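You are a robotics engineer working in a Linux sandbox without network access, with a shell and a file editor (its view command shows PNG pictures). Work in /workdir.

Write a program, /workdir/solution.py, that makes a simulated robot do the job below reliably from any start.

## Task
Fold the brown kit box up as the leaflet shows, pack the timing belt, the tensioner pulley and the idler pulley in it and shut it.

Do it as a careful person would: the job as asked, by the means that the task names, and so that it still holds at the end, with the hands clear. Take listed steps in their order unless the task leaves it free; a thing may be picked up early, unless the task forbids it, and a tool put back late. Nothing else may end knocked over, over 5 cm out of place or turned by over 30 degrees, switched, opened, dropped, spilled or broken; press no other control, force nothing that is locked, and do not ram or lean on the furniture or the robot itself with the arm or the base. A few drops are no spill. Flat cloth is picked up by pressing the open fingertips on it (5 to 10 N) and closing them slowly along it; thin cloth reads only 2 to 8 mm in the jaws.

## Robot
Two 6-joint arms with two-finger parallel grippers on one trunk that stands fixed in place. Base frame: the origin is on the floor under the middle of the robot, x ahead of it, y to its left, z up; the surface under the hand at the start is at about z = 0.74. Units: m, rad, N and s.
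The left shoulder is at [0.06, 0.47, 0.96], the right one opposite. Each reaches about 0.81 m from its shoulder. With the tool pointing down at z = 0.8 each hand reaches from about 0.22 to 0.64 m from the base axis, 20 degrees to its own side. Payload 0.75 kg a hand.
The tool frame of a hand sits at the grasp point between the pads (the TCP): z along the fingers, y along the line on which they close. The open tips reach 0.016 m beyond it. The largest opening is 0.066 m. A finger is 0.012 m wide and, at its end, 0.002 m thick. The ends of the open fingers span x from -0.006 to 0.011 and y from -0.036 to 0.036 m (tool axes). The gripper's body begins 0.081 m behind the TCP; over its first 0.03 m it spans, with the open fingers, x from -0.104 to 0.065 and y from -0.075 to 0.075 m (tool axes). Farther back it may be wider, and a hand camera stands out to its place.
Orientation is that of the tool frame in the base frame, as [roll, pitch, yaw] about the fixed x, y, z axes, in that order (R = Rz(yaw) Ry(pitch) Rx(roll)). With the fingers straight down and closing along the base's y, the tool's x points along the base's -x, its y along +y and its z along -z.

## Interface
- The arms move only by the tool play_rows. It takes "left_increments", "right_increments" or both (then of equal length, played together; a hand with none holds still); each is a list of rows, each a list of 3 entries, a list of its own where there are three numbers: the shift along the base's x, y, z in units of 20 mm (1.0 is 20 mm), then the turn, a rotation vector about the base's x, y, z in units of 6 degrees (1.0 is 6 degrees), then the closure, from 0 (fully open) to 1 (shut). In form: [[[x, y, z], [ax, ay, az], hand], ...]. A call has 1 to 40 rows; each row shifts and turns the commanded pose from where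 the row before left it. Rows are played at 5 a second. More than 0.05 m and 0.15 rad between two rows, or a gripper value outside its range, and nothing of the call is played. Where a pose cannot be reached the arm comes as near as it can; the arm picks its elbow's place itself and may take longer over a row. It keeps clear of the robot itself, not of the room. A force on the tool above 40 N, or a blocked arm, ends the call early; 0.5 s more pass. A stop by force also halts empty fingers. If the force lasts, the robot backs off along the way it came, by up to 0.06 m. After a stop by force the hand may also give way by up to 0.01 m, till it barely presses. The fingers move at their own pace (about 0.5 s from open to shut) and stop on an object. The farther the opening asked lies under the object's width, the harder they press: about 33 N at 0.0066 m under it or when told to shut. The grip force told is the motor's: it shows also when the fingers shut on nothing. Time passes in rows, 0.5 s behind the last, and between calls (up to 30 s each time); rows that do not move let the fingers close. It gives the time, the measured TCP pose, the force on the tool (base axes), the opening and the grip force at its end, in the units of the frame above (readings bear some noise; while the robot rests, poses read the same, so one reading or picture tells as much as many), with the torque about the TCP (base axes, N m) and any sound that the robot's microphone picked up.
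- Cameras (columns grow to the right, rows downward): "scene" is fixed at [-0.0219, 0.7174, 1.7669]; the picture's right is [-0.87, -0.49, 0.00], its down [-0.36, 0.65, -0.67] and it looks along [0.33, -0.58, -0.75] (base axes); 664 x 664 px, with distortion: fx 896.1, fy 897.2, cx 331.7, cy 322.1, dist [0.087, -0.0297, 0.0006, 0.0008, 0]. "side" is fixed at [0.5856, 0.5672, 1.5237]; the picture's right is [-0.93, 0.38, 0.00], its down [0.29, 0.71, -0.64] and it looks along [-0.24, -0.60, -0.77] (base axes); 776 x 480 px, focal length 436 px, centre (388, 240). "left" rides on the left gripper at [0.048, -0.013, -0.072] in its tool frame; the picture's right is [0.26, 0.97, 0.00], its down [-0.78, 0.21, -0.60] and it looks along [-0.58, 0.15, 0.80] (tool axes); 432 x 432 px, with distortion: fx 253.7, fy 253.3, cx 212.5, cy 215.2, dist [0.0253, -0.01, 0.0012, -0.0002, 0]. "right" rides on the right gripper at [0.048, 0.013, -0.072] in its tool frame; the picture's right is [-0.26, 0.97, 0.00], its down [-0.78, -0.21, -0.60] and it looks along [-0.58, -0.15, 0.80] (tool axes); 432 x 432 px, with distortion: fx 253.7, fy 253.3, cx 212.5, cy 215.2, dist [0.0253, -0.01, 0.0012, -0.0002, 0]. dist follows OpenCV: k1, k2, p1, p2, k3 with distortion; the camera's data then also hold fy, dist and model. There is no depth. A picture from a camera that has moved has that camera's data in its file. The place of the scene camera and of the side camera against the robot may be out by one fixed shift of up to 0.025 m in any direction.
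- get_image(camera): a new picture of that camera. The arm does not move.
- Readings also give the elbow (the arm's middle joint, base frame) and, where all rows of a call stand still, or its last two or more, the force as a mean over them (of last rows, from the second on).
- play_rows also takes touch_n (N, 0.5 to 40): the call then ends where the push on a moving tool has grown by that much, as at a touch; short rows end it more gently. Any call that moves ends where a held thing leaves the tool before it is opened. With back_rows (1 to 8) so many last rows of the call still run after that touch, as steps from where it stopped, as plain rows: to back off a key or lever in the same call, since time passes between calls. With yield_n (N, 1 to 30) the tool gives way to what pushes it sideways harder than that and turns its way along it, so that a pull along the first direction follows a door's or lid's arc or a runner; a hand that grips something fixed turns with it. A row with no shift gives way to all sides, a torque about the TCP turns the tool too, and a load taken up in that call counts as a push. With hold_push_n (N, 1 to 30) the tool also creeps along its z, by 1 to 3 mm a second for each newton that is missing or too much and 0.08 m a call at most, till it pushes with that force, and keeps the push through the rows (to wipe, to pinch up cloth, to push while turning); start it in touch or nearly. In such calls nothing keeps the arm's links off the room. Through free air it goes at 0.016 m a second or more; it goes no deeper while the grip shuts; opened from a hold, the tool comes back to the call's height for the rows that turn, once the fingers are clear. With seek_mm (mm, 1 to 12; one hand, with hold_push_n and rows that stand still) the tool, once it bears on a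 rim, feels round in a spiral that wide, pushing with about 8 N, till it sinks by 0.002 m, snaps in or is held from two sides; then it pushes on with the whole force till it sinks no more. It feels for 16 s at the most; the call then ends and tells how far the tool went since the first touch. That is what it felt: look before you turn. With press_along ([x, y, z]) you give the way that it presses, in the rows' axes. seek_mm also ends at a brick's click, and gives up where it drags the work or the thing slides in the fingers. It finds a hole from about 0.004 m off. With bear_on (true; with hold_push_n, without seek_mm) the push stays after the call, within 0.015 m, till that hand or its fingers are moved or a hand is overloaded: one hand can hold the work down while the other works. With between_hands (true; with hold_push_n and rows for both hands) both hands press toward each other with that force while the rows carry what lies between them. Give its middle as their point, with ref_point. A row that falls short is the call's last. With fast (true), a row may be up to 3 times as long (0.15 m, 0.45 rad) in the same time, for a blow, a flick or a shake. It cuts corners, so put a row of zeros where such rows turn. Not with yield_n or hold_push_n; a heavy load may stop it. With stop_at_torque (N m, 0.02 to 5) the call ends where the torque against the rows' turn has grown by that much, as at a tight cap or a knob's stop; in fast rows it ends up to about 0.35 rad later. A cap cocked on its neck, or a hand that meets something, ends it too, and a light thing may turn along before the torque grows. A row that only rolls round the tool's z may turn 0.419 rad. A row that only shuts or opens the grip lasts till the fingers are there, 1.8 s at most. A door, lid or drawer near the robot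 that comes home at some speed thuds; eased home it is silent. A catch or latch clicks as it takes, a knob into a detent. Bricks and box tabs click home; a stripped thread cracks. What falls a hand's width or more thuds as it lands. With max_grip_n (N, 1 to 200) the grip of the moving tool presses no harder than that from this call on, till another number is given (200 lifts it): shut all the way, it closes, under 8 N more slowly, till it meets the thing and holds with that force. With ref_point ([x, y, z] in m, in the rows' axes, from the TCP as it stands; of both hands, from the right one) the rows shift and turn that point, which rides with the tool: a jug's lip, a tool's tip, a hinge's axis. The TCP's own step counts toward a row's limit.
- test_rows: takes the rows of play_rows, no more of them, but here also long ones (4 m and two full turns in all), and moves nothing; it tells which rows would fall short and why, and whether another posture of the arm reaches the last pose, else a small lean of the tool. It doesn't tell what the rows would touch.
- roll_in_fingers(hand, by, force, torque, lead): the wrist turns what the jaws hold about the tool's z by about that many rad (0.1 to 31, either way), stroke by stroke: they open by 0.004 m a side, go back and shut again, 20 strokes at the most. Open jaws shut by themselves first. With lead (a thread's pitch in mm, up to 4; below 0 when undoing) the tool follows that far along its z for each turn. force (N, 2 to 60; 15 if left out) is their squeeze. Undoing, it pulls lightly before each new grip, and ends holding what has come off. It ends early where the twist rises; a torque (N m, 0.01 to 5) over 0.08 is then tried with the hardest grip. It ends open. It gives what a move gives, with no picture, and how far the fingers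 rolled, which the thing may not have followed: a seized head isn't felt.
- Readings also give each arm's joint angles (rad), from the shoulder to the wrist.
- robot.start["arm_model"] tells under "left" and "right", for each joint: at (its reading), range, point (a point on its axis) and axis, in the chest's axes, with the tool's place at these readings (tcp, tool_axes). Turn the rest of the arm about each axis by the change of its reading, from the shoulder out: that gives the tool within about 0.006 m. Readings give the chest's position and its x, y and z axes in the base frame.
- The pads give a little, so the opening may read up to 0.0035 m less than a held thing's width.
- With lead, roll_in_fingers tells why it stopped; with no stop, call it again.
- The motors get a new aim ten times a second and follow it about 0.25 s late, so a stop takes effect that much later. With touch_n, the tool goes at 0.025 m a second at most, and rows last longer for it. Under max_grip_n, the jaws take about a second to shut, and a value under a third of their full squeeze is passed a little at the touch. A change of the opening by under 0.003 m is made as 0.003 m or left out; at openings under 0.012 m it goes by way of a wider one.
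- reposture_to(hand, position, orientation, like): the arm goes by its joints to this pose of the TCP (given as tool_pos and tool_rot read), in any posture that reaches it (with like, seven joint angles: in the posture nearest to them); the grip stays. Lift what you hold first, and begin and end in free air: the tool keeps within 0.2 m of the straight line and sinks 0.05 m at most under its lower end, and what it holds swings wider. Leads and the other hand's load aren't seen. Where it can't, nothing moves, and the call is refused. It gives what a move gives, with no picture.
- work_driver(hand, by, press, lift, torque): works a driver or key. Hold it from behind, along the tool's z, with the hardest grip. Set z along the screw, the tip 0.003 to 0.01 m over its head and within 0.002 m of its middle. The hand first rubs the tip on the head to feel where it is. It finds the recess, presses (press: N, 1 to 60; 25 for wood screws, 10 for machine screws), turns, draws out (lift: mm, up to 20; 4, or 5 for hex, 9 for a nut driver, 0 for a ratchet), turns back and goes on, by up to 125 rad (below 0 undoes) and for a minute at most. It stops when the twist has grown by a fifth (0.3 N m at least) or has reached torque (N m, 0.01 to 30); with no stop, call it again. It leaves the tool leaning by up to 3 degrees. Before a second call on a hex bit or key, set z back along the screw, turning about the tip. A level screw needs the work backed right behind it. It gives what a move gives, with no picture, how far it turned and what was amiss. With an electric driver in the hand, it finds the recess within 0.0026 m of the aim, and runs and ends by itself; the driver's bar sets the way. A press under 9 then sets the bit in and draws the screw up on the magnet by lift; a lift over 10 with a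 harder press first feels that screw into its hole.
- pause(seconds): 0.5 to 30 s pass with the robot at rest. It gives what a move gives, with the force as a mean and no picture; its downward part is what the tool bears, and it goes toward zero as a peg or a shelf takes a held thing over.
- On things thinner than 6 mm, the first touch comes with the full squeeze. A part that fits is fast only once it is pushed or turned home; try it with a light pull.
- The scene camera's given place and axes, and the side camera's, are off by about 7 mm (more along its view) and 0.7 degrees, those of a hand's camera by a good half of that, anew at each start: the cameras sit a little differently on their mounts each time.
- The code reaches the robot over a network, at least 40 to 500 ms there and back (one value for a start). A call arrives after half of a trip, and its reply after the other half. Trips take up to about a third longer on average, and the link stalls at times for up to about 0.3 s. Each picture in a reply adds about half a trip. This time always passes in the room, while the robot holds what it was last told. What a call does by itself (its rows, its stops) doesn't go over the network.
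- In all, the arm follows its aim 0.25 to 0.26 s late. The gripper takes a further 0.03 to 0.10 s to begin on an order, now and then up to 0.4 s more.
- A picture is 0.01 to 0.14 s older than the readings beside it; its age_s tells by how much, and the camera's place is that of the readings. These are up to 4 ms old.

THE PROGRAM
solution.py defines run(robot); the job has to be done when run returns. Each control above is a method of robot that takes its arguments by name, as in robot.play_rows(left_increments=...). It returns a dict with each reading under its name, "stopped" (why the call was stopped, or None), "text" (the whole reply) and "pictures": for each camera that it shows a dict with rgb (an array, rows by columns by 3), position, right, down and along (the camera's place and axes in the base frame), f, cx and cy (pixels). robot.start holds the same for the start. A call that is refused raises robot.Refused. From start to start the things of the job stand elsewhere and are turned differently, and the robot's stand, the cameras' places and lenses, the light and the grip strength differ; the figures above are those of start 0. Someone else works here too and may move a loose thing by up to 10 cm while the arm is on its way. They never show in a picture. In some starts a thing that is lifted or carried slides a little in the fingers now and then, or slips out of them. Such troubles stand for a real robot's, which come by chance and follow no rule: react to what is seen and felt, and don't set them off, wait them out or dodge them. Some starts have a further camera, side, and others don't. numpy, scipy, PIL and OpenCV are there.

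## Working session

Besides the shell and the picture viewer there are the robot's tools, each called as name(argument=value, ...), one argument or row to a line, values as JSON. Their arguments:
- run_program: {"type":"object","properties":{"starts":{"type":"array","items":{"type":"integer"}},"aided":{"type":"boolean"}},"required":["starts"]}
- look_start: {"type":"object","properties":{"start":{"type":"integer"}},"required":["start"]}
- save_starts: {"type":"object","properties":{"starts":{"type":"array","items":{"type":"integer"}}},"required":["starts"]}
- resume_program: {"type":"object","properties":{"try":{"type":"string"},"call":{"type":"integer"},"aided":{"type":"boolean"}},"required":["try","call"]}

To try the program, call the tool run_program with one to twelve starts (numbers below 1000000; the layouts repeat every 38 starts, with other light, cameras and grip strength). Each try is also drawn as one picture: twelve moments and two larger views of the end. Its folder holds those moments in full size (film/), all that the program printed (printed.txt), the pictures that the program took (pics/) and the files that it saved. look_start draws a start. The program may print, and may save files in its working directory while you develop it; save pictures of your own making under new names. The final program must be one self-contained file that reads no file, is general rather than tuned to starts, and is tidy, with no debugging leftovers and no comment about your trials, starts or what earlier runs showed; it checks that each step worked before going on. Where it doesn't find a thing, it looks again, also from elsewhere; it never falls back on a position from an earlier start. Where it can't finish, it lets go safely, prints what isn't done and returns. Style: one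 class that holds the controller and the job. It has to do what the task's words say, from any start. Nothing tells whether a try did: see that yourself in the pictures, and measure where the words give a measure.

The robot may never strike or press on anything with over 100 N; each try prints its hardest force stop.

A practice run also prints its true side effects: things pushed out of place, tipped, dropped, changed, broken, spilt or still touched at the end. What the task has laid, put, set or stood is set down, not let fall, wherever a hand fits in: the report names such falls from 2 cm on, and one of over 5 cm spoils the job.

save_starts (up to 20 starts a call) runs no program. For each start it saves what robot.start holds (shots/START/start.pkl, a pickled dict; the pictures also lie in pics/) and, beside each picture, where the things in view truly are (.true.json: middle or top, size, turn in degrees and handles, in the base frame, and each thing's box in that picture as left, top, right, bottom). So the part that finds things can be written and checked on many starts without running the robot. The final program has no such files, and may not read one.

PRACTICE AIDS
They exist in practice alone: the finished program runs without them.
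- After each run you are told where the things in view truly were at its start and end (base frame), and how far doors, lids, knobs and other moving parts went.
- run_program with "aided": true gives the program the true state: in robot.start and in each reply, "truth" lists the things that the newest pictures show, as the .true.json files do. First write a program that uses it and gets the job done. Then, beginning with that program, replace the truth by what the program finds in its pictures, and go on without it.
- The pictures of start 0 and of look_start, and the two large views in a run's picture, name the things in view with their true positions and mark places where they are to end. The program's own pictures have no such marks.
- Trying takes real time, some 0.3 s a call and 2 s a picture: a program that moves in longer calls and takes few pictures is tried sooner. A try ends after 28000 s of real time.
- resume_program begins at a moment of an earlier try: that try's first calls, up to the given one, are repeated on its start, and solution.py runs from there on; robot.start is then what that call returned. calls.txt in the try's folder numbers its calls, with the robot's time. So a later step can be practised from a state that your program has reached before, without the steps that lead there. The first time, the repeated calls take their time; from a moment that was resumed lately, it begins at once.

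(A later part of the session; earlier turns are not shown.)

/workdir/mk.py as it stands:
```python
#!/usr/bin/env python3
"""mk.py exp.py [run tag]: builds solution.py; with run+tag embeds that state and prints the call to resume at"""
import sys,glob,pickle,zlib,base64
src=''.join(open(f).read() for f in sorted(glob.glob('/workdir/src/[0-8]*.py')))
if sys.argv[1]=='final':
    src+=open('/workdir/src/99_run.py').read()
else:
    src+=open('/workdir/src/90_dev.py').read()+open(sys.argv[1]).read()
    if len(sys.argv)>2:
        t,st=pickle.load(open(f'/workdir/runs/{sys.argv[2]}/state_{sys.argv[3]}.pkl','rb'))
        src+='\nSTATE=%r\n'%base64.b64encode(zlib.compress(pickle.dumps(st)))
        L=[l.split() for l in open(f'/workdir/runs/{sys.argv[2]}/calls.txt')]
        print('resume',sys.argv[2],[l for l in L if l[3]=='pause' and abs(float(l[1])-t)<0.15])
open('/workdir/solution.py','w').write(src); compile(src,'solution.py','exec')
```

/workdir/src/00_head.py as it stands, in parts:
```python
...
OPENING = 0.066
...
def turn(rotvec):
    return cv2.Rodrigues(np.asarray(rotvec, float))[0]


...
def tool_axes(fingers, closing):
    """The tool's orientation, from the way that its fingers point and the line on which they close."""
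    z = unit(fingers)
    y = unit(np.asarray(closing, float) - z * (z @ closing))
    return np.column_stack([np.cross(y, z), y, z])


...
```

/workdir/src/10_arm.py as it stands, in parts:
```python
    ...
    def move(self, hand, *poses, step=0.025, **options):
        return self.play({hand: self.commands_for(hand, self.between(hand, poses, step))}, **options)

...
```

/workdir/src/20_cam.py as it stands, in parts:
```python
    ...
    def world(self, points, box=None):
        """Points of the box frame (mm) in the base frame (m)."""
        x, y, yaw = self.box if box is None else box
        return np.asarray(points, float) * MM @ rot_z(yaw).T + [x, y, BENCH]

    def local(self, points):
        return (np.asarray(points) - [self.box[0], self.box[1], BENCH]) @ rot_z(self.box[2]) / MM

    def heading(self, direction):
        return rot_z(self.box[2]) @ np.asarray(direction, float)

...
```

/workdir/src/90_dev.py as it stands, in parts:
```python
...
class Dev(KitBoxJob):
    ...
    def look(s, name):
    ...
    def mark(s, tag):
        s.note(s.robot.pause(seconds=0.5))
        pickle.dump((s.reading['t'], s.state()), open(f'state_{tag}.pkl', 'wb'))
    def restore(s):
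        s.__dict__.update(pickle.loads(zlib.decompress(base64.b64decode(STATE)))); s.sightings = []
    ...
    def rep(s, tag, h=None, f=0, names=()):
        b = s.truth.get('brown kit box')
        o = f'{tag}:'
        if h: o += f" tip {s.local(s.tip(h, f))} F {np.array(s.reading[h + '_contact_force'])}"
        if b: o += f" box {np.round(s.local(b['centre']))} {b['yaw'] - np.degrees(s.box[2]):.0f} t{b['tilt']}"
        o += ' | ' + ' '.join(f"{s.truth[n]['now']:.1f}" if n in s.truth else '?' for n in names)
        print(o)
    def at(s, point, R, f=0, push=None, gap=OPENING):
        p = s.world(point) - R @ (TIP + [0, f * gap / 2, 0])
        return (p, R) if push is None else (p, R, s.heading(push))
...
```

resume_program(
  try="014_start1",
  call=33,
  aided=true,
)

```text
start 1: the program ran to its end; ended at 132 s after 36 calls; force stops 0; side effects: kit box is still touched; picture: runs/023_start1/film.png
truly, at the start (base frame, m): brown kit box middle [0.435, -0.091, 0.741], turned -3.0 degrees; timing belt middle [0.381, 0.353, 0.751], turned -1.0 degrees; brown kit box inside top [0.435, -0.089, 0.743], turned -3.0 degrees; tensioner pulley middle [0.606, -0.284, 0.751], turned -124.0 degrees; idler pulley middle [0.423, -0.333, 0.751], turned -152.0 degrees; brown kit box left front ear middle [0.308, -0.201, 0.741], turned to -0.0 degrees (shut 90.0, open 0.0); brown kit box wall top middle [0.427, -0.234, 0.741], turned to -0.0 degrees (shut 90.0, open 0.0); brown kit box front wall middle [0.428, -0.207, 0.741], turned to -0.0 degrees (shut 90.0, open 0.0); brown kit box inner wall middle [0.425, -0.261, 0.741], turned to 0.0 degrees (shut 90.0, open 0.0); brown kit box left side middle [0.315, -0.084, 0.741], turned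 to 0.0 degrees (shut 90.0, open 0.0); brown kit box left back ear middle [0.322, 0.031, 0.741], turned to 0.0 degrees (shut 90.0, open 0.0); brown kit box right front ear middle [0.549, -0.216, 0.741], turned to -0.0 degrees (shut 90.0, open 0.0); brown kit box left lid wing middle [0.339, 0.145, 0.741], turned to 0.0 degrees (shut 90.0, open 0.0); brown kit box right side middle [0.556, -0.098, 0.741], turned to 0.0 degrees (shut 90.0, open 0.0); brown kit box back wall middle [0.442, 0.024, 0.741], turned to -0.0 degrees (shut 90.0, open 0.0); brown kit box lid middle [0.449, 0.135, 0.741], turned to 0.0 degrees (shut 90.0, open 0.0)
truly, at the end (base frame, m): brown kit box middle [0.424, -0.098, 0.741], turned -10.0 degrees; timing belt middle [0.381, 0.353, 0.751], turned -1.0 degrees; brown kit box inside top [0.424, -0.096, 0.743], turned -10.0 degrees; tensioner pulley middle [0.606, -0.284, 0.751], turned -124.0 degrees; idler pulley middle [0.423, -0.333, 0.751], turned -152.0 degrees; brown kit box back wall middle [0.443, 0.016, 0.741], turned to 0.0 degrees (shut 90.0, open 0.0); brown kit box right side middle [0.543, -0.118, 0.741], turned to 0.0 degrees (shut 90.0, open 0.0); brown kit box left side middle [0.305, -0.078, 0.742], turned to 0.3 degrees (shut 90.0, open 0.0); brown kit box front wall middle [0.405, -0.212, 0.742], turned to 0.1 degrees (shut 90.0, open 0.0); brown kit box right front ear middle [0.523, -0.234, 0.742], turned to 0.0 degrees (shut 90.0, open 0.0); brown kit box wall top middle [0.4, -0.239, 0.742], turned to -0.0 degrees (shut 90.0, open 0.0); brown kit box left back ear middle [0.324, 0.036, 0.742], turned to 0.0 degrees (shut 90.0, open 0.0); brown kit box right back ear middle [0.562, -0.004, 0.742], turned to 0.1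 degrees (shut 90.0, open 0.0); brown kit box left front ear middle [0.285, -0.193, 0.742], turned to 0.0 degrees (shut 90.0, open 0.0); brown kit box inner wall middle [0.395, -0.265, 0.742], turned to -0.0 degrees (shut 90.0, open 0.0); brown kit box lid middle [0.462, 0.125, 0.741], turned to -0.0 degrees (shut 90.0, open 0.0)
truly, parts that move: brown kit box left front ear turns from 90 (shut) to 0 (open) degrees: -0 at the start, -0 to -0 on the way, 0 at the end; brown kit box wall top turns from 90 (shut) to 0 (open) degrees: -0 at the start, -0 to -0 on the way, -0 at the end; brown kit box front wall turns from 90 (shut) to 0 (open) degrees: -0 at the start, -0 to 0.1 on the way, 0.1 at the end; brown kit box inner wall turns from 90 (shut) to 0 (open) degrees: 0 at the start, 0 to 0 on the way, -0 at the end; brown kit box left side turns from 90 (shut) to 0 (open) degrees: 0 at the start, 0 to 7.1 on the way, 0.3 at the end; brown kit box left back ear turns from 90 (shut) to 0 (open) degrees: 0 at the start, 0 to 0 on the way, 0 at the end; brown kit box right front ear turns from 90 (shut) to 0 (open) degrees: -0 at the start, -0 to -0 on the way, 0 at the end; brown kit box left lid wing turns from 90 (shut) to 0 (open) degrees: 0 at the start, 0 to 0 on the way, 0 at the end
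F: tip [ 0.  -1.3  7. ] F [-5.9  8.2 27.8] box [5. 1. 1.] 1 t0 | 
clear 32.85320544666244 [ 0.8  0.5  2.2  1.5  0.3 -2.2] [-0.  -0.9 -0.5]
down: tip [-147.9  -56.9   -0.6] F [-2.4 -2.2  4.8] box [5. 1. 1.] 1 t0 | 0.0
push: tip [-141.   -54.8   -0.3] F [-13.3  -5.9   8.4] box [5. 1. 1.] 1 t0 | -0.0
('  up', 5): tip [-140.2  -54.1    3.5] F [-5.   2.1 -5.7] box [6. 1. 1.] 1 t0 | 4.7
('  up', 10): tip [-138.7  -53.8    6.6] F [-5.1 -0.7 -3.2] box [7. 1. 1.] 1 t0 | 7.1
('  up', 15): tip [-122.   -56.4   15.1] F [-0.3  1.  -2.1] box [7. 1. 1.] 1 t0 | 0.3
('  up', 22): tip [-121.5  -56.6   18.4] F [ 0.1  0.8 -3.2] box [7. 1. 1.] 1 t0 | 0.3
('  up', 30): tip [-121.6  -58.3   21.7] F [-0.4  1.7 -2.5] box [7. 1. 1.] 1 t0 | 0.3
('  up', 40): tip [-121.4  -60.2   25.1] F [-0.6  0.9 -3. ] box [7. 1. 1.] 1 t0 | 0.3
('  up', 50): tip [-120.3  -61.8   28.7] F [-1.5  1.  -2.5] box [7. 1. 1.] 1 t0 | 0.3
('  up', 60): tip [-117.4  -63.7   30.8] F [-0.7  0.3 -1.1] box [7. 1. 1.] 1 t0 | 0.3
  off: tip [-123.4  -53.7   49. ] F [ 3.9  1.6 -2.3] box [7. 1. 1.] 1 t0 | 0.3
clear 50.351558438337165 [ 0.4  0.9  1.2  0.6  0.9 -1.4] [-0.1 -0.9 -0.5]
down: tip [148.7 -53.7  -0.2] F [2.1 1.6 7. ] box [7. 1. 1.] 1 t0 | -0.0
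push: tip [145.6 -57.   -0.1] F [17.8  2.5  0.8] box [ 5. -0.  1.] -0 t0 | 0.0
('  up', 5): tip [135.2 -68.4  -0.2] F [20.2  0.3 -2.4] box [-2. -5.  1.] -3 t0 | 0.2
('  up', 10): tip [132.5 -70.2   0.1] F [20.2  1.3 -1.4] box [-4. -5.  1.] -4 t0 | 0.2
('  up', 15): tip [130.5 -71.7  -0.1] F [18.7 -0.4 -3. ] box [-5. -6.  1.] -5 t0 | 0.2
('  up', 22): tip [127.9 -75.1   0.8] F [20.8  0.6 -2.4] box [-7. -7.  1.] -6 t0 | 0.2
('  up', 30): tip [108.6 -65.9   2.8] F [ 8.7 -1.3  3.8] box [-7. -7.  1.] -6 t0 | -0.0
('  up', 40): tip [107.9 -61.    2.6] F [7.1 0.  0.7] box [-7. -7.  1.] -6 t0 | -0.0
('  up', 50): tip [100.5 -59.8   2.9] F [ 7.1  1.9 -2.9] box [-7. -7.  1.] -6 t0 | -0.0
('  up', 60): tip [ 94.  -59.7   5.8] F [ 7.4  2.9 -3.4] box [-7. -7.  1.] -6 t0 | -0.0
  off: tip [123.3 -55.5  45.8] F [ 0.5  0.8 -3. ] box [-7. -7.  1.] -6 t0 | -0.0
```

```bash
cd /workdir && cat > exp/e15.py <<'EOF'
def experiment(s):
    s.restore()
    s.box[:2]=s.world((1,1,0))[:2]
    N=('left side','left front ear'); s.look('scene')
    def ori(a):
        a=np.radians(a); return tool_axes(s.heading([0,np.sin(a),-np.cos(a)]),s.heading([0,1,0]))
    RR=ori(42); U=-133
    r=np.array([0,-np.sin(np.radians(42)),np.cos(np.radians(42))]); T=np.array([U,-88.2,1.5])+16*r
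    n=np.array([0,r[2],-r[1]])
    s.move('right',s.at((U,-120,6),RR,-1),s.at(T-5*n,RR,-1)); s.rep('in','right',-1,N)
    for c in (0.3,0.6,0.85):
        s.closure['right']=c; s.move('right',s.at(T-5*n,RR,-1,gap=OPENING*(1-c)))
    s.closure['right']=1; s.move('right',s.at(T,RR),s.at(T,RR),s.at(T,RR)); s.rep('grip','right',0,N); print(s.reading['right_finger_gap'],s.reading['right_grip_force'])
    p0,R0=s.at(T,RR); o=s.world((-96.5,0,1.5))
    def pose(a):
        Q=turn(s.heading([0,np.radians(a),0])); return o+Q@(p0-o),Q@R0
    def go(seq,tag):
        for a in seq:
            s.move('right',pose(a),step=0.004); s.rep((tag,a),'right',0,N); print('      err',s.local(s.pose('right')[0])-s.local(pose(a)[0]),np.array(s.reading['left_contact_force']))
    go((10,20,30,45,60,75),'up')
    s.look('scene'); s.look('right')
    go((60,45,30),'down')
    s.closure['right']=0.6; s.move('right',pose(30),pose(30),pose(30)); s.rep('open','right',0,N)
    p,R=pose(30); s.move('right',(p-0.06*R[:,2],R)); s.rep('out','right',0,N)
    s.mark('side')
EOF
./mk.py exp/e15.py 021_start1 ear
```

```text
resume 021_start1 [['50', '105.8', 's', 'pause']]
```

```bash
cd /workdir && ls . src exp tools && cat src/00_head.py src/10_arm.py
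```

```text
.:
exp
mk.py
mk.sh
pics
runs
shots
solution.py
src
start0
tools
v

exp:
e1.py
e10.py
e11.py
e12.py
e13.py
e14.py
e15.py
e2.py
e3.py
e4.py
e5.py
e6.py
e7.py
e8.py
e9.py
kin.py
lib.py

src:
00_head.py
10_arm.py
20_cam.py
90_dev.py

tools:
armfit.py
common.py
flatfit.py
fric.py
mont.py
summ.py
t1.py
t2.py
t3.py
t4.py
t5.py
t6.py
"""Folds the kit box up, packs the belt and the two pulleys in it and shuts it."""
import cv2
import numpy as np
from scipy.optimize import least_squares
from scipy.spatial.transform import Rotation

HANDS = ("left", "right")
BENCH = 0.74
UP = np.array([0.0, 0.0, 1.0])
MM = 0.001

# The arms: shoulder, links, and how far each joint trails its command.
SHOULDER = {"left": np.array([0.06, 0.47, 0.96]), "right": np.array([0.06, -0.47, 0.96])}
UPPER_ARM, CRANK, FOREARM, HAND = 0.3059, 0.1974, 0.300, 0.1997
JOINT_LAG = np.array([5.4, 2.7, 2.6, 1.3, 1.3, 3.8]) * 1e-3
JOINT_STIFFNESS = np.array([250.0, 265.0, 227.0, 40.0, 40.0, 20.0])
OPENING = 0.066
TIP = np.array([0.0025, 0.0, 0.016])

# The blank, in mm.  Box frame: u across, v from the front wall to the lid, w up.
CARD = 3.0
OUTLINE = [(0, -193.4), (90.8, -193.4), (93.8, -146.3), (93.8, -139.6), (99, -139.6), (99, -148.9),
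           (132.6, -148.9), (143, -128), (143, -88.2), (144.7, -88.2), (144.7, 88.2), (143, 88.2),
           (143, 124.6), (132.8, 144.9), (94, 144.9), (105, 151), (118, 165), (132, 189), (132, 291.2),
           (92, 306.8), (92, 312.6), (87.5, 312.6), (75.8, 352.8), (0, 352.8)]
RIM = [((0, -193.4), (32, -193.4)), ((91, -191), (93.3, -151)), ((102, -148.9), (130, -148.9)),
       ((134.5, -145), (142, -130)), ((142.9, -125), (142.9, -92)), ((144.7, -85), (144.7, 85)),
       ((142.9, 92), (142.9, 121)), ((142, 126.5), (134.5, 141.5)), ((130, 144.9), (103, 144.9)),
       ((132, 192), (132, 289)), ((130, 292), (96, 305.3)), ((86.5, 316), (76.5, 350.5)),
       ((72, 352.8), (0, 352.8))]


def unit(v):
    v = np.asarray(v, float)
    return v / np.linalg.norm(v)


def turn(rotvec):
    return cv2.Rodrigues(np.asarray(rotvec, float))[0]


def rotvec(R):
    return Rotation.from_matrix(R).as_rotvec()


def rot_z(a):
    c, s = np.cos(a), np.sin(a)
    return np.array([[c, -s, 0], [s, c, 0], [0, 0, 1.0]])


def rot_y(a):
    c, s = np.cos(a), np.sin(a)
    return np.array([[c, 0, s], [0, 1.0, 0], [-s, 0, c]])


def tool_axes(fingers, closing):
    """The tool's orientation, from the way that its fingers point and the line on which they close."""
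    z = unit(fingers)
    y = unit(np.asarray(closing, float) - z * (z @ closing))
    return np.column_stack([np.cross(y, z), y, z])


class Trouble(Exception):
    """A step didn't work."""


class KitBoxJob:
    def __init__(self, robot):
        self.robot = robot
        self.reading = dict(robot.start)
        self.command, self.goal, self.aim, self.slack, self.trim = {}, {}, {}, {}, {}
        self.closure = {h: 0.0 for h in HANDS}
        self.fixed = [c for c in ("scene", "side") if c in robot.start["pictures"]]
        self.errors = {c: np.zeros(15 if c in HANDS else 6) for c in (*HANDS, *self.fixed)}
        self.box = None
        self.sightings = []

    # ---------------------------------------------------------------- kinematics

    @staticmethod
    def forward(hand, q):
        upper = rot_z(q[0]) @ rot_y(q[1] + CRANK)
        fore = rot_z(q[0]) @ rot_y(q[1] + q[2])
        R = fore @ rot_z(q[3]) @ rot_y(q[4]) @ rot_z(q[5])
        return SHOULDER[hand] + upper[:, 2] * UPPER_ARM + fore[:, 2] * FOREARM + R[:, 2] * HAND, R

    @staticmethod
    def inverse(hand, p, R):
        """The joint angles for a pose; the arm points at a wrist place that it cannot reach."""
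        w = p - R[:, 2] * HAND - SHOULDER[hand]
        bend = np.arccos(np.clip((w @ w - UPPER_ARM ** 2 - FOREARM ** 2) / (2 * UPPER_ARM * FOREARM), -1, 1))
        waist = np.arctan2(w[1], w[0])
        lean = (np.arctan2(np.hypot(w[0], w[1]), w[2])
                - np.arctan2(FOREARM * np.sin(bend), UPPER_ARM + FOREARM * np.cos(bend)))
        M = (rot_z(waist) @ rot_y(lean + bend)).T @ R
        return np.array([waist, lean - CRANK, bend + CRANK, np.arctan2(M[1, 2], M[0, 2]),
                         np.arccos(np.clip(M[2, 2], -1, 1)), np.arctan2(M[2, 1], -M[2, 0])])

    def jacobian(self, hand, q):
        p = self.forward(hand, q)[0]
        return np.column_stack([(self.forward(hand, q + d)[0] - p) / 1e-5 for d in np.eye(6) * 1e-5])

    def read_pose(self, hand):
        return (np.array(self.reading[hand + "_tool_pos"]),
                Rotation.from_euler("xyz", self.reading[hand + "_tool_rot"]).as_matrix())

    def joints(self, hand):
        return self.inverse(hand, *self.read_pose(hand))

    def corrected(self, hand, q, errors=None):
        """Where the tool truly is when its joints read q."""
        e = self.errors[hand] if errors is None else errors
        p, R = self.forward(hand, q + e[6:12])
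        return p + e[12:15], R

    def pose(self, hand):
        return self.corrected(hand, self.joints(hand))

    def joints_for(self, hand, p, R):
        e = self.errors[hand]
        return self.inverse(hand, p - e[12:15], R) - e[6:12]

    # -------------------------------------------------------------------- motion

    def note(self, reply):
        self.reading.update(reply)
        return reply

    def wake(self):
        """Brings both arms to their resting poses, from where their commands are known exactly."""
        for hand in HANDS:
            p, R = self.rest_pose(hand)
            self.note(self.robot.reposture_to(hand=hand, position=p.tolist(),
                                              orientation=Rotation.from_matrix(R).as_euler("xyz").tolist()))
            self.take_stock(hand)
            self.command[hand] = (p, R)

    def take_stock(self, hand):
        """Starts anew from where the hand is."""
        self.command[hand], self.goal[hand], self.aim[hand] = self.read_pose(hand), self.pose(hand), self.joints(hand)
        self.slack[hand], self.trim[hand] = np.zeros(6), np.zeros(3)

    @staticmethod
    def rest_pose(hand):
        return SHOULDER[hand] * [0, 1, 0] + [0.33, 0, 0.98], tool_axes(-UP, [0, 1, 0])

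    @staticmethod
    def sag(q):
        """How far each joint gives way to the arm's weight."""
        fore = rot_y(q[1] + q[2])
        wrist = fore @ rot_z(q[3])
        lever = np.cross(UP, (wrist @ rot_y(q[4]))[:, 2])
        return 1e-3 * np.array([0, 17.3 * np.sin(q[1] + CRANK) + 9.7 * fore[0, 2] + 2.8 * lever[1], 11.3 * fore[0, 2],
                                6.5 * lever @ fore[:, 2], 3.9 * lever @ wrist[:, 1], 0])

    def commands_for(self, hand, way):
        """What to command for a way of (position, axes[, push]), against sag and friction and to push so hard."""
        commands = []
        for p, R, *push in way:
            q = self.joints_for(hand, p + self.trim[hand], R)
            self.slack[hand] = np.clip(self.slack[hand] + (q - self.aim[hand]) / 0.001, -1, 1)
            self.goal[hand], self.aim[hand] = (p, R), q
            lead = -self.sag(q)
            if push:
                lead += self.jacobian(hand, q).T @ push[0] / JOINT_STIFFNESS
            commands.append(self.forward(hand, q + lead + self.slack[hand] * (JOINT_LAG + 0.44 * np.abs(lead))))
        return commands

    def play(self, commands, **options):
        """Plays commanded poses, {hand: [(p, R), ...]}; says whether they ran to their end."""
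        rows = {hand: [] for hand in commands}
        for i in range(max(len(c) for c in commands.values())):
            steps = {}
            for hand, poses in commands.items():
                (p0, R0), (p, R) = self.command[hand], poses[min(i, len(poses) - 1)]
                steps[hand], self.command[hand] = (p - p0, rotvec(R @ R0.T)), (p, R)
            n = 1 + int(max(max(np.linalg.norm(d) / 0.045, np.linalg.norm(w) / 0.145) for d, w in steps.values()))
            for hand, (d, w) in steps.items():
                rows[hand] += [[(d / n / 0.02).tolist(), (w / n / np.radians(6)).tolist(), float(self.closure[hand])]] * n
        for first in range(0, len(rows[hand]), 40):
            reply = self.note(self.robot.play_rows(**{h + "_increments": r[first:first + 40] for h, r in rows.items()},
                                                   **options))
            if reply["stopped"] or "out of reach" in reply["text"]:
                print("stopped:", reply["stopped"])
                for hand in commands:
                    self.take_stock(hand)
                return False
        return True

    def between(self, hand, poses, step):
        """The way from the hand's goal through these poses, cut into rows."""
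        p0, R0 = self.goal[hand]
        way = []
        for p, R, *push in poses:
            w = rotvec(R @ R0.T)
            n = int(max(1, np.ceil(np.linalg.norm(p - p0) / step), np.ceil(np.linalg.norm(w) / 0.12)))
            way += [(p0 + (p - p0) * k / n, turn(w * k / n) @ R0, *push) for k in range(1, n + 1)]
            p0, R0 = p, R
        return way

    def move(self, hand, *poses, step=0.025, **options):
        return self.play({hand: self.commands_for(hand, self.between(hand, poses, step))}, **options)

    def move_both(self, step=0.025, **ways):
        return self.play({h: self.commands_for(h, self.between(h, way, step)) for h, way in ways.items()})

    def swing(self, hand, p, R):
        """The way to a pose by the joints, for long turns in free air."""
        start, goal = self.joints_for(hand, *self.goal[hand]), self.joints_for(hand, p, R)
        n = int(np.ceil(np.abs((goal - start) / [0.05, 0.05, 0.06, 0.07, 0.07, 0.09]).max())) + 1
        return [self.corrected(hand, start + (goal - start) * k / n) for k in range(1, n + 1)]

    def learn(self, hand, gain=0.7):
        """In free air: takes the hand's miss into the moves to come, and tells its size."""
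        miss = self.goal[hand][0] - self.pose(hand)[0]
        self.trim[hand] = np.clip(self.trim[hand] + gain * miss, -0.005, 0.005)
        return np.linalg.norm(miss)

    def set_grip(self, hand, closure, **options):
        self.closure[hand] = closure
        self.play({hand: [self.command[hand]] * 2}, **options)
```

```bash
cd /workdir && cat src/20_cam.py src/90_dev.py mk.py exp/e13.py exp/e15.py
```

```text
    # ------------------------------------------------------------------- cameras

    def look(self, name):
        """A new picture; a hand's camera comes with the arm's joints and its place on the tool."""
        picture = dict(self.robot.get_image(camera=name)["pictures"][name], name=name)
        picture["axes"] = np.column_stack([picture["right"], picture["down"], picture["along"]])
        if name in HANDS:
            p, R = self.read_pose(name)
            picture.update(joints=self.joints(name), position=R.T @ (picture["position"] - p),
                           axes=R.T @ picture["axes"])
        return picture

    def viewpoint(self, picture, errors=None):
        name = picture["name"]
        e = self.errors[name] if errors is None else errors
        position, axes = picture["position"] + e[:3], turn(e[3:6]) @ picture["axes"]
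        if name in HANDS:
            p, R = self.corrected(name, picture["joints"], e)
            return p + R @ position, R @ axes
        return position, axes

    def project(self, picture, points, view=None):
        """Pixels of points in the base frame; those behind the camera land far outside the picture."""
        position, axes = view or self.viewpoint(picture)
        d = (points - position) @ axes
        depth = np.maximum(d[..., 2], 1e-3)
        x, y = np.clip(d[..., 0] / depth, -1.6, 1.6), np.clip(d[..., 1] / depth, -1.6, 1.6)
        if picture.get("dist") is not None:
            k1, k2, p1, p2, k3 = picture["dist"]
            r2 = np.minimum(x * x + y * y, 1.5)
            g = 1 + r2 * (k1 + r2 * (k2 + r2 * k3))
            x, y = (x * g + 2 * p1 * x * y + p2 * (r2 + 2 * x * x), y * g + p1 * (r2 + 2 * y * y) + 2 * p2 * x * y)
        return np.stack([picture["f"] * x + picture["cx"], picture.get("fy", picture["f"]) * y + picture["cy"]], -1)

    @staticmethod
    def sample(image, pixels, outside=np.nan):
        pixels = pixels.astype(np.float32)
        return cv2.remap(image, pixels[..., 0], pixels[..., 1], cv2.INTER_LINEAR,
                         borderMode=cv2.BORDER_CONSTANT, borderValue=(outside,) * 4)

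    @staticmethod
    def colours(picture):
        """Per pixel: the brightness, and how brown it is, each blurred a little."""
        if "colours" not in picture:
            rgb = cv2.GaussianBlur(picture["rgb"].astype(np.float32), (0, 0), 0.7)
            picture["colours"] = rgb.max(2), rgb[..., 0] - 1.25 * rgb[..., 2], rgb
        return picture["colours"]

    def world(self, points, box=None):
        """Points of the box frame (mm) in the base frame (m)."""
        x, y, yaw = self.box if box is None else box
        return np.asarray(points, float) * MM @ rot_z(yaw).T + [x, y, BENCH]

    def local(self, points):
        return (np.asarray(points) - [self.box[0], self.box[1], BENCH]) @ rot_z(self.box[2]) / MM

    def heading(self, direction):
        return rot_z(self.box[2]) @ np.asarray(direction, float)

    # ------------------------------------------------------------ the flat blank

    def card_evidence(self, picture):
        """Per pixel: +1 on card, -1 on the bench and the like, 0 where it is too dark to tell."""
        bright, _, rgb = self.colours(picture)
        r, g, b = (rgb + 2).transpose(2, 0, 1)
        warmth = np.log(r / b)
        lit = np.clip((bright - 45) / 25, 0, 1)
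        greenness = np.log(g / b) / np.maximum(warmth, 0.05)
        card = np.clip((warmth - 0.42) / 0.08, -1, 1)
        return (np.where((card > 0) & ((greenness < 0.35) | (greenness > 0.8)), -1, card) * lit).astype(np.float32)

    def find_blank(self, pictures, near=None):
        """The pose (x, y, yaw) at which the blank's outline best covers the card in these pictures."""
        cell, half = 0.004, 100
        centre, span = ((0.45, 0.0), (0.3, 0.45)) if near is None else (near[:2], (0.12, 0.12))
        xs, ys = (c + cell * np.arange(-int(s / cell) - half, int(s / cell) + half + 1) for c, s in zip(centre, span))
        plane = np.stack([*np.meshgrid(xs, ys), np.full((len(ys), len(xs)), BENCH + CARD * MM)], -1)
        evidence = sum(self.sample(self.card_evidence(p), self.project(p, plane), 0) for p in pictures)
        outline = np.array([(u, v, 0) for u, v in OUTLINE] + [(-u, v, 0) for u, v in OUTLINE[::-1]])

        def match(yaw):
            shape = np.zeros((2 * half + 1,) * 2, np.uint8)
            corners = self.world(outline, (0, 0, yaw))[:, :2] / cell + half
            cv2.fillPoly(shape, [np.round(corners * 16).astype(np.int32)], 1, shift=4)
            template = 2.0 * shape - cv2.dilate(shape, np.ones((11, 11), np.uint8))
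            score = cv2.matchTemplate(evidence, template.astype(np.float32), cv2.TM_CCORR)
            row, column = np.unravel_index(score.argmax(), score.shape)
            return score[row, column] / shape.sum() / len(pictures), xs[column + half], ys[row + half], yaw

        coarse = np.arange(-180, 180, 4) if near is None else np.degrees(near[2]) + np.arange(-12, 13, 3)
        best = max(match(yaw) for yaw in np.radians(coarse))
        best = max(match(best[3] + d) for d in np.radians([-2, -1, 0, 1, 2]))
        return np.array(best[1:]), best[0]

    @staticmethod
    def rim_points():
        """Points along the flat blank's rim, and the outward direction at each."""
        points, outward = [], []
        for a, b in np.array(RIM, float):
            along = unit(b - a)
            for t in np.linspace(0, 1, max(2, int(np.linalg.norm(b - a) / 6))):
                for s in (1, -1):
                    u, v = a + (b - a) * t
                    points.append((s * u, v, CARD))
                    outward.append((s * along[1], -along[0], 0))
        return np.array(points), np.array(outward)

    def trace_rim(self, picture, points, outward, box, radius):
        """Where the card ends near these rim points: (points, their pixels, the rim's normal there)."""
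        bright, brown, _ = self.colours(picture)
        view = self.viewpoint(picture)
        facing = (self.world(outward, (0, 0, box[2])) - BENCH * UP) * (view[0] - self.world(points, box))
        points = points - np.outer(facing.sum(1) > 0, UP * CARD / 2)
        pixel, beyond, along = (self.project(picture, self.world(points + d, box), view)
                                for d in (0, outward, np.cross(UP, outward)))
        normal = (along - pixel)[:, ::-1] * [1, -1]
        normal /= np.linalg.norm(normal, axis=1, keepdims=True) + 1e-9
        normal *= np.sign(((beyond - pixel) * normal).sum(1))[:, None]
        offsets = np.arange(-radius - 4, radius + 4.01, 0.5)
        line = pixel[:, None] + normal[:, None] * offsets[:, None]
        profile, light = self.sample(brown, line), self.sample(bright, line)
        drop = np.nan_to_num(profile[:, 6:-10] - profile[:, 10:-6])
        i, k = np.arange(len(points)), drop[:, 1:-1].argmax(1) + 1
        curve = np.minimum(drop[i, k - 1] - 2 * drop[i, k] + drop[i, k + 1], -1e-6)
        offset = offsets[k + 8] + 0.25 * (drop[i, k - 1] - drop[i, k + 1]) / curve
        seen = (drop[i, k] > 12) & (light[i, k + 16] > 0.33 * light[i, k]) & (profile[i, k + 16] < 0.4 * profile[i, k])
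        return points[seen], (pixel + normal * offset[:, None])[seen], normal[seen]

    def rim_misses(self, picture, trace, box, errors):
        points, pixels, normal = trace
        return ((self.project(picture, self.world(points, box), self.viewpoint(picture, errors)) - pixels) * normal).sum(1)

    # --------------------------------------------------------------- calibration

    @staticmethod
    def error_sizes(name):
        """How far a camera's mount, and for a hand also its joints and its shoulder, may be out."""
        if name in HANDS:
            return np.r_[[0.006] * 3, [0.01] * 3, [0.012] * 3, [0.03] * 3, [0.002] * 3]
        return np.r_[[0.02] * 3, [0.015] * 3]

    def sight_blank(self, name):
        """Takes a picture of the flat blank and traces its rim; says whether enough of it was seen."""
        picture = self.look(name)
        box, _ = self.find_blank([picture], self.box)
        known, sizes = self.errors[name], self.error_sizes(name)[:6] * (4 if name in HANDS else 1)
        rim = self.rim_points()
        x = np.r_[box, np.zeros(6)]
        for radius in (14, 9, 5, 3):
            self.errors[name] = np.r_[known[:6] + x[3:], known[6:]]
            trace = self.trace_rim(picture, *rim, x[:3], radius)
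            self.errors[name] = known
            if len(trace[0]) < 25:
                return False
            fit = least_squares(lambda x: np.r_[self.rim_misses(picture, trace, x[:3], np.r_[known[:6] + x[3:], known[6:]]),
                                                x[3:] / sizes], x, loss="cauchy", f_scale=radius / 5, x_scale=0.01)
            x = fit.x
        good = np.abs(fit.fun[:-6]) < 1.0
        if good.sum() < 25 or good.mean() < 0.7:
            return False
        self.sightings.append((picture, [part[good] for part in trace]))
        return True

    def calibrate(self):
        """Fits the blank's pose and the errors of all cameras and joints to all sightings together."""
        names = list(self.errors)
        cuts = np.cumsum([3] + [len(self.errors[n]) for n in names])
        sizes = np.concatenate([self.error_sizes(n) for n in names])

        def misses(x):
            errors = dict(zip(names, np.split(x, cuts)[1:]))
            return np.concatenate([self.rim_misses(p, trace, x[:3], errors[p["name"]]) * np.sqrt(25 / len(trace[0]))
                                   for p, trace in self.sightings] + [0.5 * x[3:] / sizes])

        x = np.concatenate([self.box] + [self.errors[n] for n in names])
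        fit = least_squares(misses, x, loss="soft_l1", x_scale=0.01)
        self.box = fit.x[:3]
        self.errors = dict(zip(names, np.split(fit.x, cuts)[1:]))
        return np.sqrt(np.mean(fit.fun[:-len(sizes)] ** 2))

    def survey(self):
        """Finds the blank, then looks at it from both hands to learn where they truly are."""
        self.box, score = self.find_blank([self.look(name) for name in self.fixed])
        for name in self.fixed:
            self.sight_blank(name)
        for hand, m in (("right", -1), ("left", 1)):
            middle = self.world((0, 60, 0))
            for place, lean, roll in (((-0.04, 0.16, 0.17), (0.0, -0.1), 0.0), ((-0.02, 0.12, 0.11), (0.0, -0.5), 1.3),
                                      ((-0.09, 0.14, 0.13), (-0.3, -0.3), 0.6), ((0.00, 0.13, 0.10), (0.4, -0.1), -0.9),
                                      ((-0.03, 0.10, 0.13), (0.1, -0.3), -1.8), ((-0.05, 0.12, 0.11), (0.2, -0.1), -3.1)):
                R = tool_axes((lean[0], m * lean[1], -1), (-np.sin(m * roll), np.cos(roll), 0))
                p = np.array([np.clip(middle[0], 0.38, 0.44), np.clip(middle[1], -0.04, 0.04), BENCH]) + np.multiply(place, (1, m, 1))
                self.move(hand, *self.swing(hand, p, R), (p, R), step=0.04)
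                self.sight_blank(hand)
            self.move(hand, *self.swing(hand, *self.rest_pose(hand)), step=0.04)
        print("calibrated", self.calibrate(), len(self.sightings))
        for hand in HANDS:
            self.goal[hand] = self.corrected(hand, self.aim[hand])


import pickle, base64, zlib
np.set_printoptions(precision=1, suppress=True, linewidth=200)
class Dev(KitBoxJob):
    def __init__(s, robot):
        s.truth = {}; s.npic = 0; s.piclog = []
        super().__init__(robot) if 'pictures' in robot.start and 'scene' in robot.start['pictures'] else None
        s.robot = robot; s.reading = dict(robot.start); s.note(robot.start)
    def note(s, r):
        for t in r.get('truth') or []: s.truth[t['name'].replace('brown kit box ', '')] = t
        ex=[l for l in (r.get('text') or '').split('\n') if l and not l.startswith(('t:','left_','right_','chest ','left joints allow','right joints allow','truth'))]
        if ex: print('   >>',' | '.join(ex)[:400])
        return super().note(r)
    def look(s, name):
        g = s.robot.get_image
        class Rb:
            def get_image(_, camera):
                r = g(camera=camera); s.note({'truth': r.get('truth')}); return r
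        rb = s.robot; s.robot = Rb()
        try: p = super().look(name)
        finally: s.robot = rb
        s.piclog.append((dict(p), dict(s.truth), s.state()))
        return p
    def state(s):
        import copy
        return copy.deepcopy({k: v for k, v in s.__dict__.items() if k not in ('robot', 'sightings', 'piclog', 'reading', 'truth')})
    def mark(s, tag):
        s.note(s.robot.pause(seconds=0.5))
        pickle.dump((s.reading['t'], s.state()), open(f'state_{tag}.pkl', 'wb'))
    def restore(s):
        s.__dict__.update(pickle.loads(zlib.decompress(base64.b64decode(STATE)))); s.sightings = []
    def dump(s):
        pickle.dump(s.piclog, open('pics.pkl', 'wb'))
    def tip(s, h, f=0):
        p, R = s.pose(h); return p + R @ (TIP + [0, f * s.reading[h + '_finger_gap'] / 2, 0])
    def rep(s, tag, h=None, f=0, names=()):
        b = s.truth.get('brown kit box')
        o = f'{tag}:'
        if h: o += f" tip {s.local(s.tip(h, f))} F {np.array(s.reading[h + '_contact_force'])}"
        if b: o += f" box {np.round(s.local(b['centre']))} {b['yaw'] - np.degrees(s.box[2]):.0f} t{b['tilt']}"
        o += ' | ' + ' '.join(f"{s.truth[n]['now']:.1f}" if n in s.truth else '?' for n in names)
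        print(o)
    def at(s, point, R, f=0, push=None, gap=OPENING):
        p = s.world(point) - R @ (TIP + [0, f * gap / 2, 0])
        return (p, R) if push is None else (p, R, s.heading(push))
def run(robot):
    s = Dev(robot)
    try: experiment(s)
    finally: s.dump()
def away(hand, point, deg):
    d = unit((np.asarray(point) - SHOULDER[hand]) * [1, 1, 0]); a = np.radians(deg)
    return d * np.sin(a) - UP * np.cos(a), np.cross(UP, d)
def spheres(hand, p, R, gap=66):
    g = gap / 2; m = 1 if hand == 'left' else -1
    S = [(2, k * (g + y), z, r) for k in (1, -1) for y, z, r in ((3, 8, 5), (7, -8, 11), (12, -28, 19), (16, -55, 26))]
    S += [(0, y, -92, 30) for y in (-52, -26, 0, 26, 52)] + [(54, -13 * m, -84, 16), (-14, 0, -120, 28), (-88, 0, -125, 33), (-55, 0, -125, 20), (0, 0, -160, 35), (0, 0, -200, 35)]
    S = np.array(S, float) * MM; C = p + S[:, :3] @ R.T
    q = KitBoxJob.inverse(hand, p, R); fore = (rot_z(q[0]) @ rot_y(q[1] + q[2]))[:, 2]
    F = C[-1] - np.outer(np.arange(1, 7) * 0.05, fore)
    return np.r_[C, F], np.r_[S[:, 3], [0.032] * 6]
def clearance(a, b, ga=66, gb=66):
    (A, ra), (B, rb) = spheres('left', *a[:2], ga), spheres('right', *b[:2], gb)
    return (np.linalg.norm(A[:, None] - B, axis=2) - ra[:, None] - rb).min() * 1000
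#!/usr/bin/env python3
"""mk.py exp.py [run tag]: builds solution.py; with run+tag embeds that state and prints the call to resume at"""
import sys,glob,pickle,zlib,base64
src=''.join(open(f).read() for f in sorted(glob.glob('/workdir/src/[0-8]*.py')))
if sys.argv[1]=='final':
    src+=open('/workdir/src/99_run.py').read()
else:
    src+=open('/workdir/src/90_dev.py').read()+open(sys.argv[1]).read()
    if len(sys.argv)>2:
        t,st=pickle.load(open(f'/workdir/runs/{sys.argv[2]}/state_{sys.argv[3]}.pkl','rb'))
        src+='\nSTATE=%r\n'%base64.b64encode(zlib.compress(pickle.dumps(st)))
        L=[l.split() for l in open(f'/workdir/runs/{sys.argv[2]}/calls.txt')]
        print('resume',sys.argv[2],[l for l in L if l[3]=='pause' and abs(float(l[1])-t)<0.15])
open('/workdir/solution.py','w').write(src); compile(src,'solution.py','exec')
def hold(s,H,lean=35,F=20):
    RL=tool_axes(*away('left',s.world((*H,0)),lean))
    s.closure['left']=1
    s.move('left',*s.swing('left',*s.at((*H,60),RL)),s.at((*H,14),RL))
    s.learn('left'); s.move('left',s.at((*H,6),RL))
    s.move('left',s.at((*H,6),RL,0,(0,0,-8)),s.at((*H,6),RL,0,(0,0,-F))); s.rep('F','left')
def experiment(s):
    s.restore()
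    hold(s,(0,-10),40,22); s.look('scene')
    def ori(a):
        a=np.radians(a); return tool_axes(s.heading([0,np.sin(a),-np.cos(a)]),s.heading([0,1,0]))
    U=-130; f=-1; N=('left side','left front ear'); PF=9
    E=np.array([U+8,-148.9,0.]); d=np.array([0,1.,0]); L=60.7; RR=ori(5)
    print('clear',clearance(s.pose('left'),s.at((-60,-75,20),ori(40),f),0))
    s.move('right',*s.swing('right',*s.at(E-8*d+UP*60,RR,f)),s.at(E-8*d+UP*10,RR,f)); s.learn('right')
    s.move('right',s.at(E-4*d+UP*3,RR,f)); s.learn('right',0.5)
    s.move('right',s.at(E-4*d,RR,f,-3*UP)); s.rep('down','right',f,N)
    E[2]=s.local(s.tip('right',f))[2]
    def arc(a):
        a=np.radians(a); r=-d*np.cos(a)+UP*np.sin(a); return E+L*d+L*r,r
    s.move('right',s.at(E,RR,f,3*d-2*UP),s.at(E,RR,f,PF*d-2*UP)); s.rep('push','right',f,N)
    for lo,hi in ((0,15),(15,30),(30,40),(40,50),(50,60)):
        s.move('right',*[s.at(arc(h)[0],RR,f,-PF*arc(h)[1]) for h in np.linspace(lo,hi,5)]); s.rep(('  up',hi),'right',f,N)
    p,r=arc(60)
    s.move('right',s.at(p,RR,f,-3*r),s.at(p+8*r,RR,f)); s.rep('  off','right',f,N)
    RR=ori(42)
    s.move('right',s.at((U,-160,45),RR,f),s.at((U,-156,5),RR,f)); s.learn('right'); s.rep('  pre','right',f,N)
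    s.mark('ear')
    for v,w in ((-140,4),(-120,4),(-100,4),(-93,4),(-90,7),(-86,10),(-78,12)):
        s.move('right',s.at((U,v,w),RR,f),step=0.006); s.rep((v,w),'right',f,N)
    s.look('right'); s.look('scene')
    def sarc(a,r=35,off=4):
        a=np.radians(a); return np.array([-96.5,-78,1.5])+r*np.array([-np.cos(a),0,np.sin(a)])-off*np.array([np.sin(a),0,np.cos(a)])
    for lo,hi in ((25,40),(40,60),(60,90),(90,120),(120,150),(150,165)):
        s.move('right',*[s.at(sarc(a),RR,f) for a in np.linspace(lo,hi,5)]); s.rep(('side',hi),'right',f,N)
        if hi in (90,165): s.look('right'); s.look('scene')
    for lo,hi in ((165,150),(150,120),(120,90),(90,60)):
        s.move('right',*[s.at(sarc(a),RR,f) for a in np.linspace(lo,hi,5)]); s.rep(('back',hi),'right',f,N)
    s.mark('side')
def experiment(s):
    s.restore()
    s.box[:2]=s.world((1,1,0))[:2]
    N=('left side','left front ear'); s.look('scene')
    def ori(a):
        a=np.radians(a); return tool_axes(s.heading([0,np.sin(a),-np.cos(a)]),s.heading([0,1,0]))
    RR=ori(42); U=-133
    r=np.array([0,-np.sin(np.radians(42)),np.cos(np.radians(42))]); T=np.array([U,-88.2,1.5])+16*r
    n=np.array([0,r[2],-r[1]])
    s.move('right',s.at((U,-120,6),RR,-1),s.at(T-5*n,RR,-1)); s.rep('in','right',-1,N)
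    for c in (0.3,0.6,0.85):
        s.closure['right']=c; s.move('right',s.at(T-5*n,RR,-1,gap=OPENING*(1-c)))
    s.closure['right']=1; s.move('right',s.at(T,RR),s.at(T,RR),s.at(T,RR)); s.rep('grip','right',0,N); print(s.reading['right_finger_gap'],s.reading['right_grip_force'])
    p0,R0=s.at(T,RR); o=s.world((-96.5,0,1.5))
    def pose(a):
        Q=turn(s.heading([0,np.radians(a),0])); return o+Q@(p0-o),Q@R0
    def go(seq,tag):
        for a in seq:
            s.move('right',pose(a),step=0.004); s.rep((tag,a),'right',0,N); print('      err',s.local(s.pose('right')[0])-s.local(pose(a)[0]),np.array(s.reading['left_contact_force']))
    go((10,20,30,45,60,75),'up')
    s.look('scene'); s.look('right')
    go((60,45,30),'down')
    s.closure['right']=0.6; s.move('right',pose(30),pose(30),pose(30)); s.rep('open','right',0,N)
    p,R=pose(30); s.move('right',(p-0.06*R[:,2],R)); s.rep('out','right',0,N)
    s.mark('side')
```

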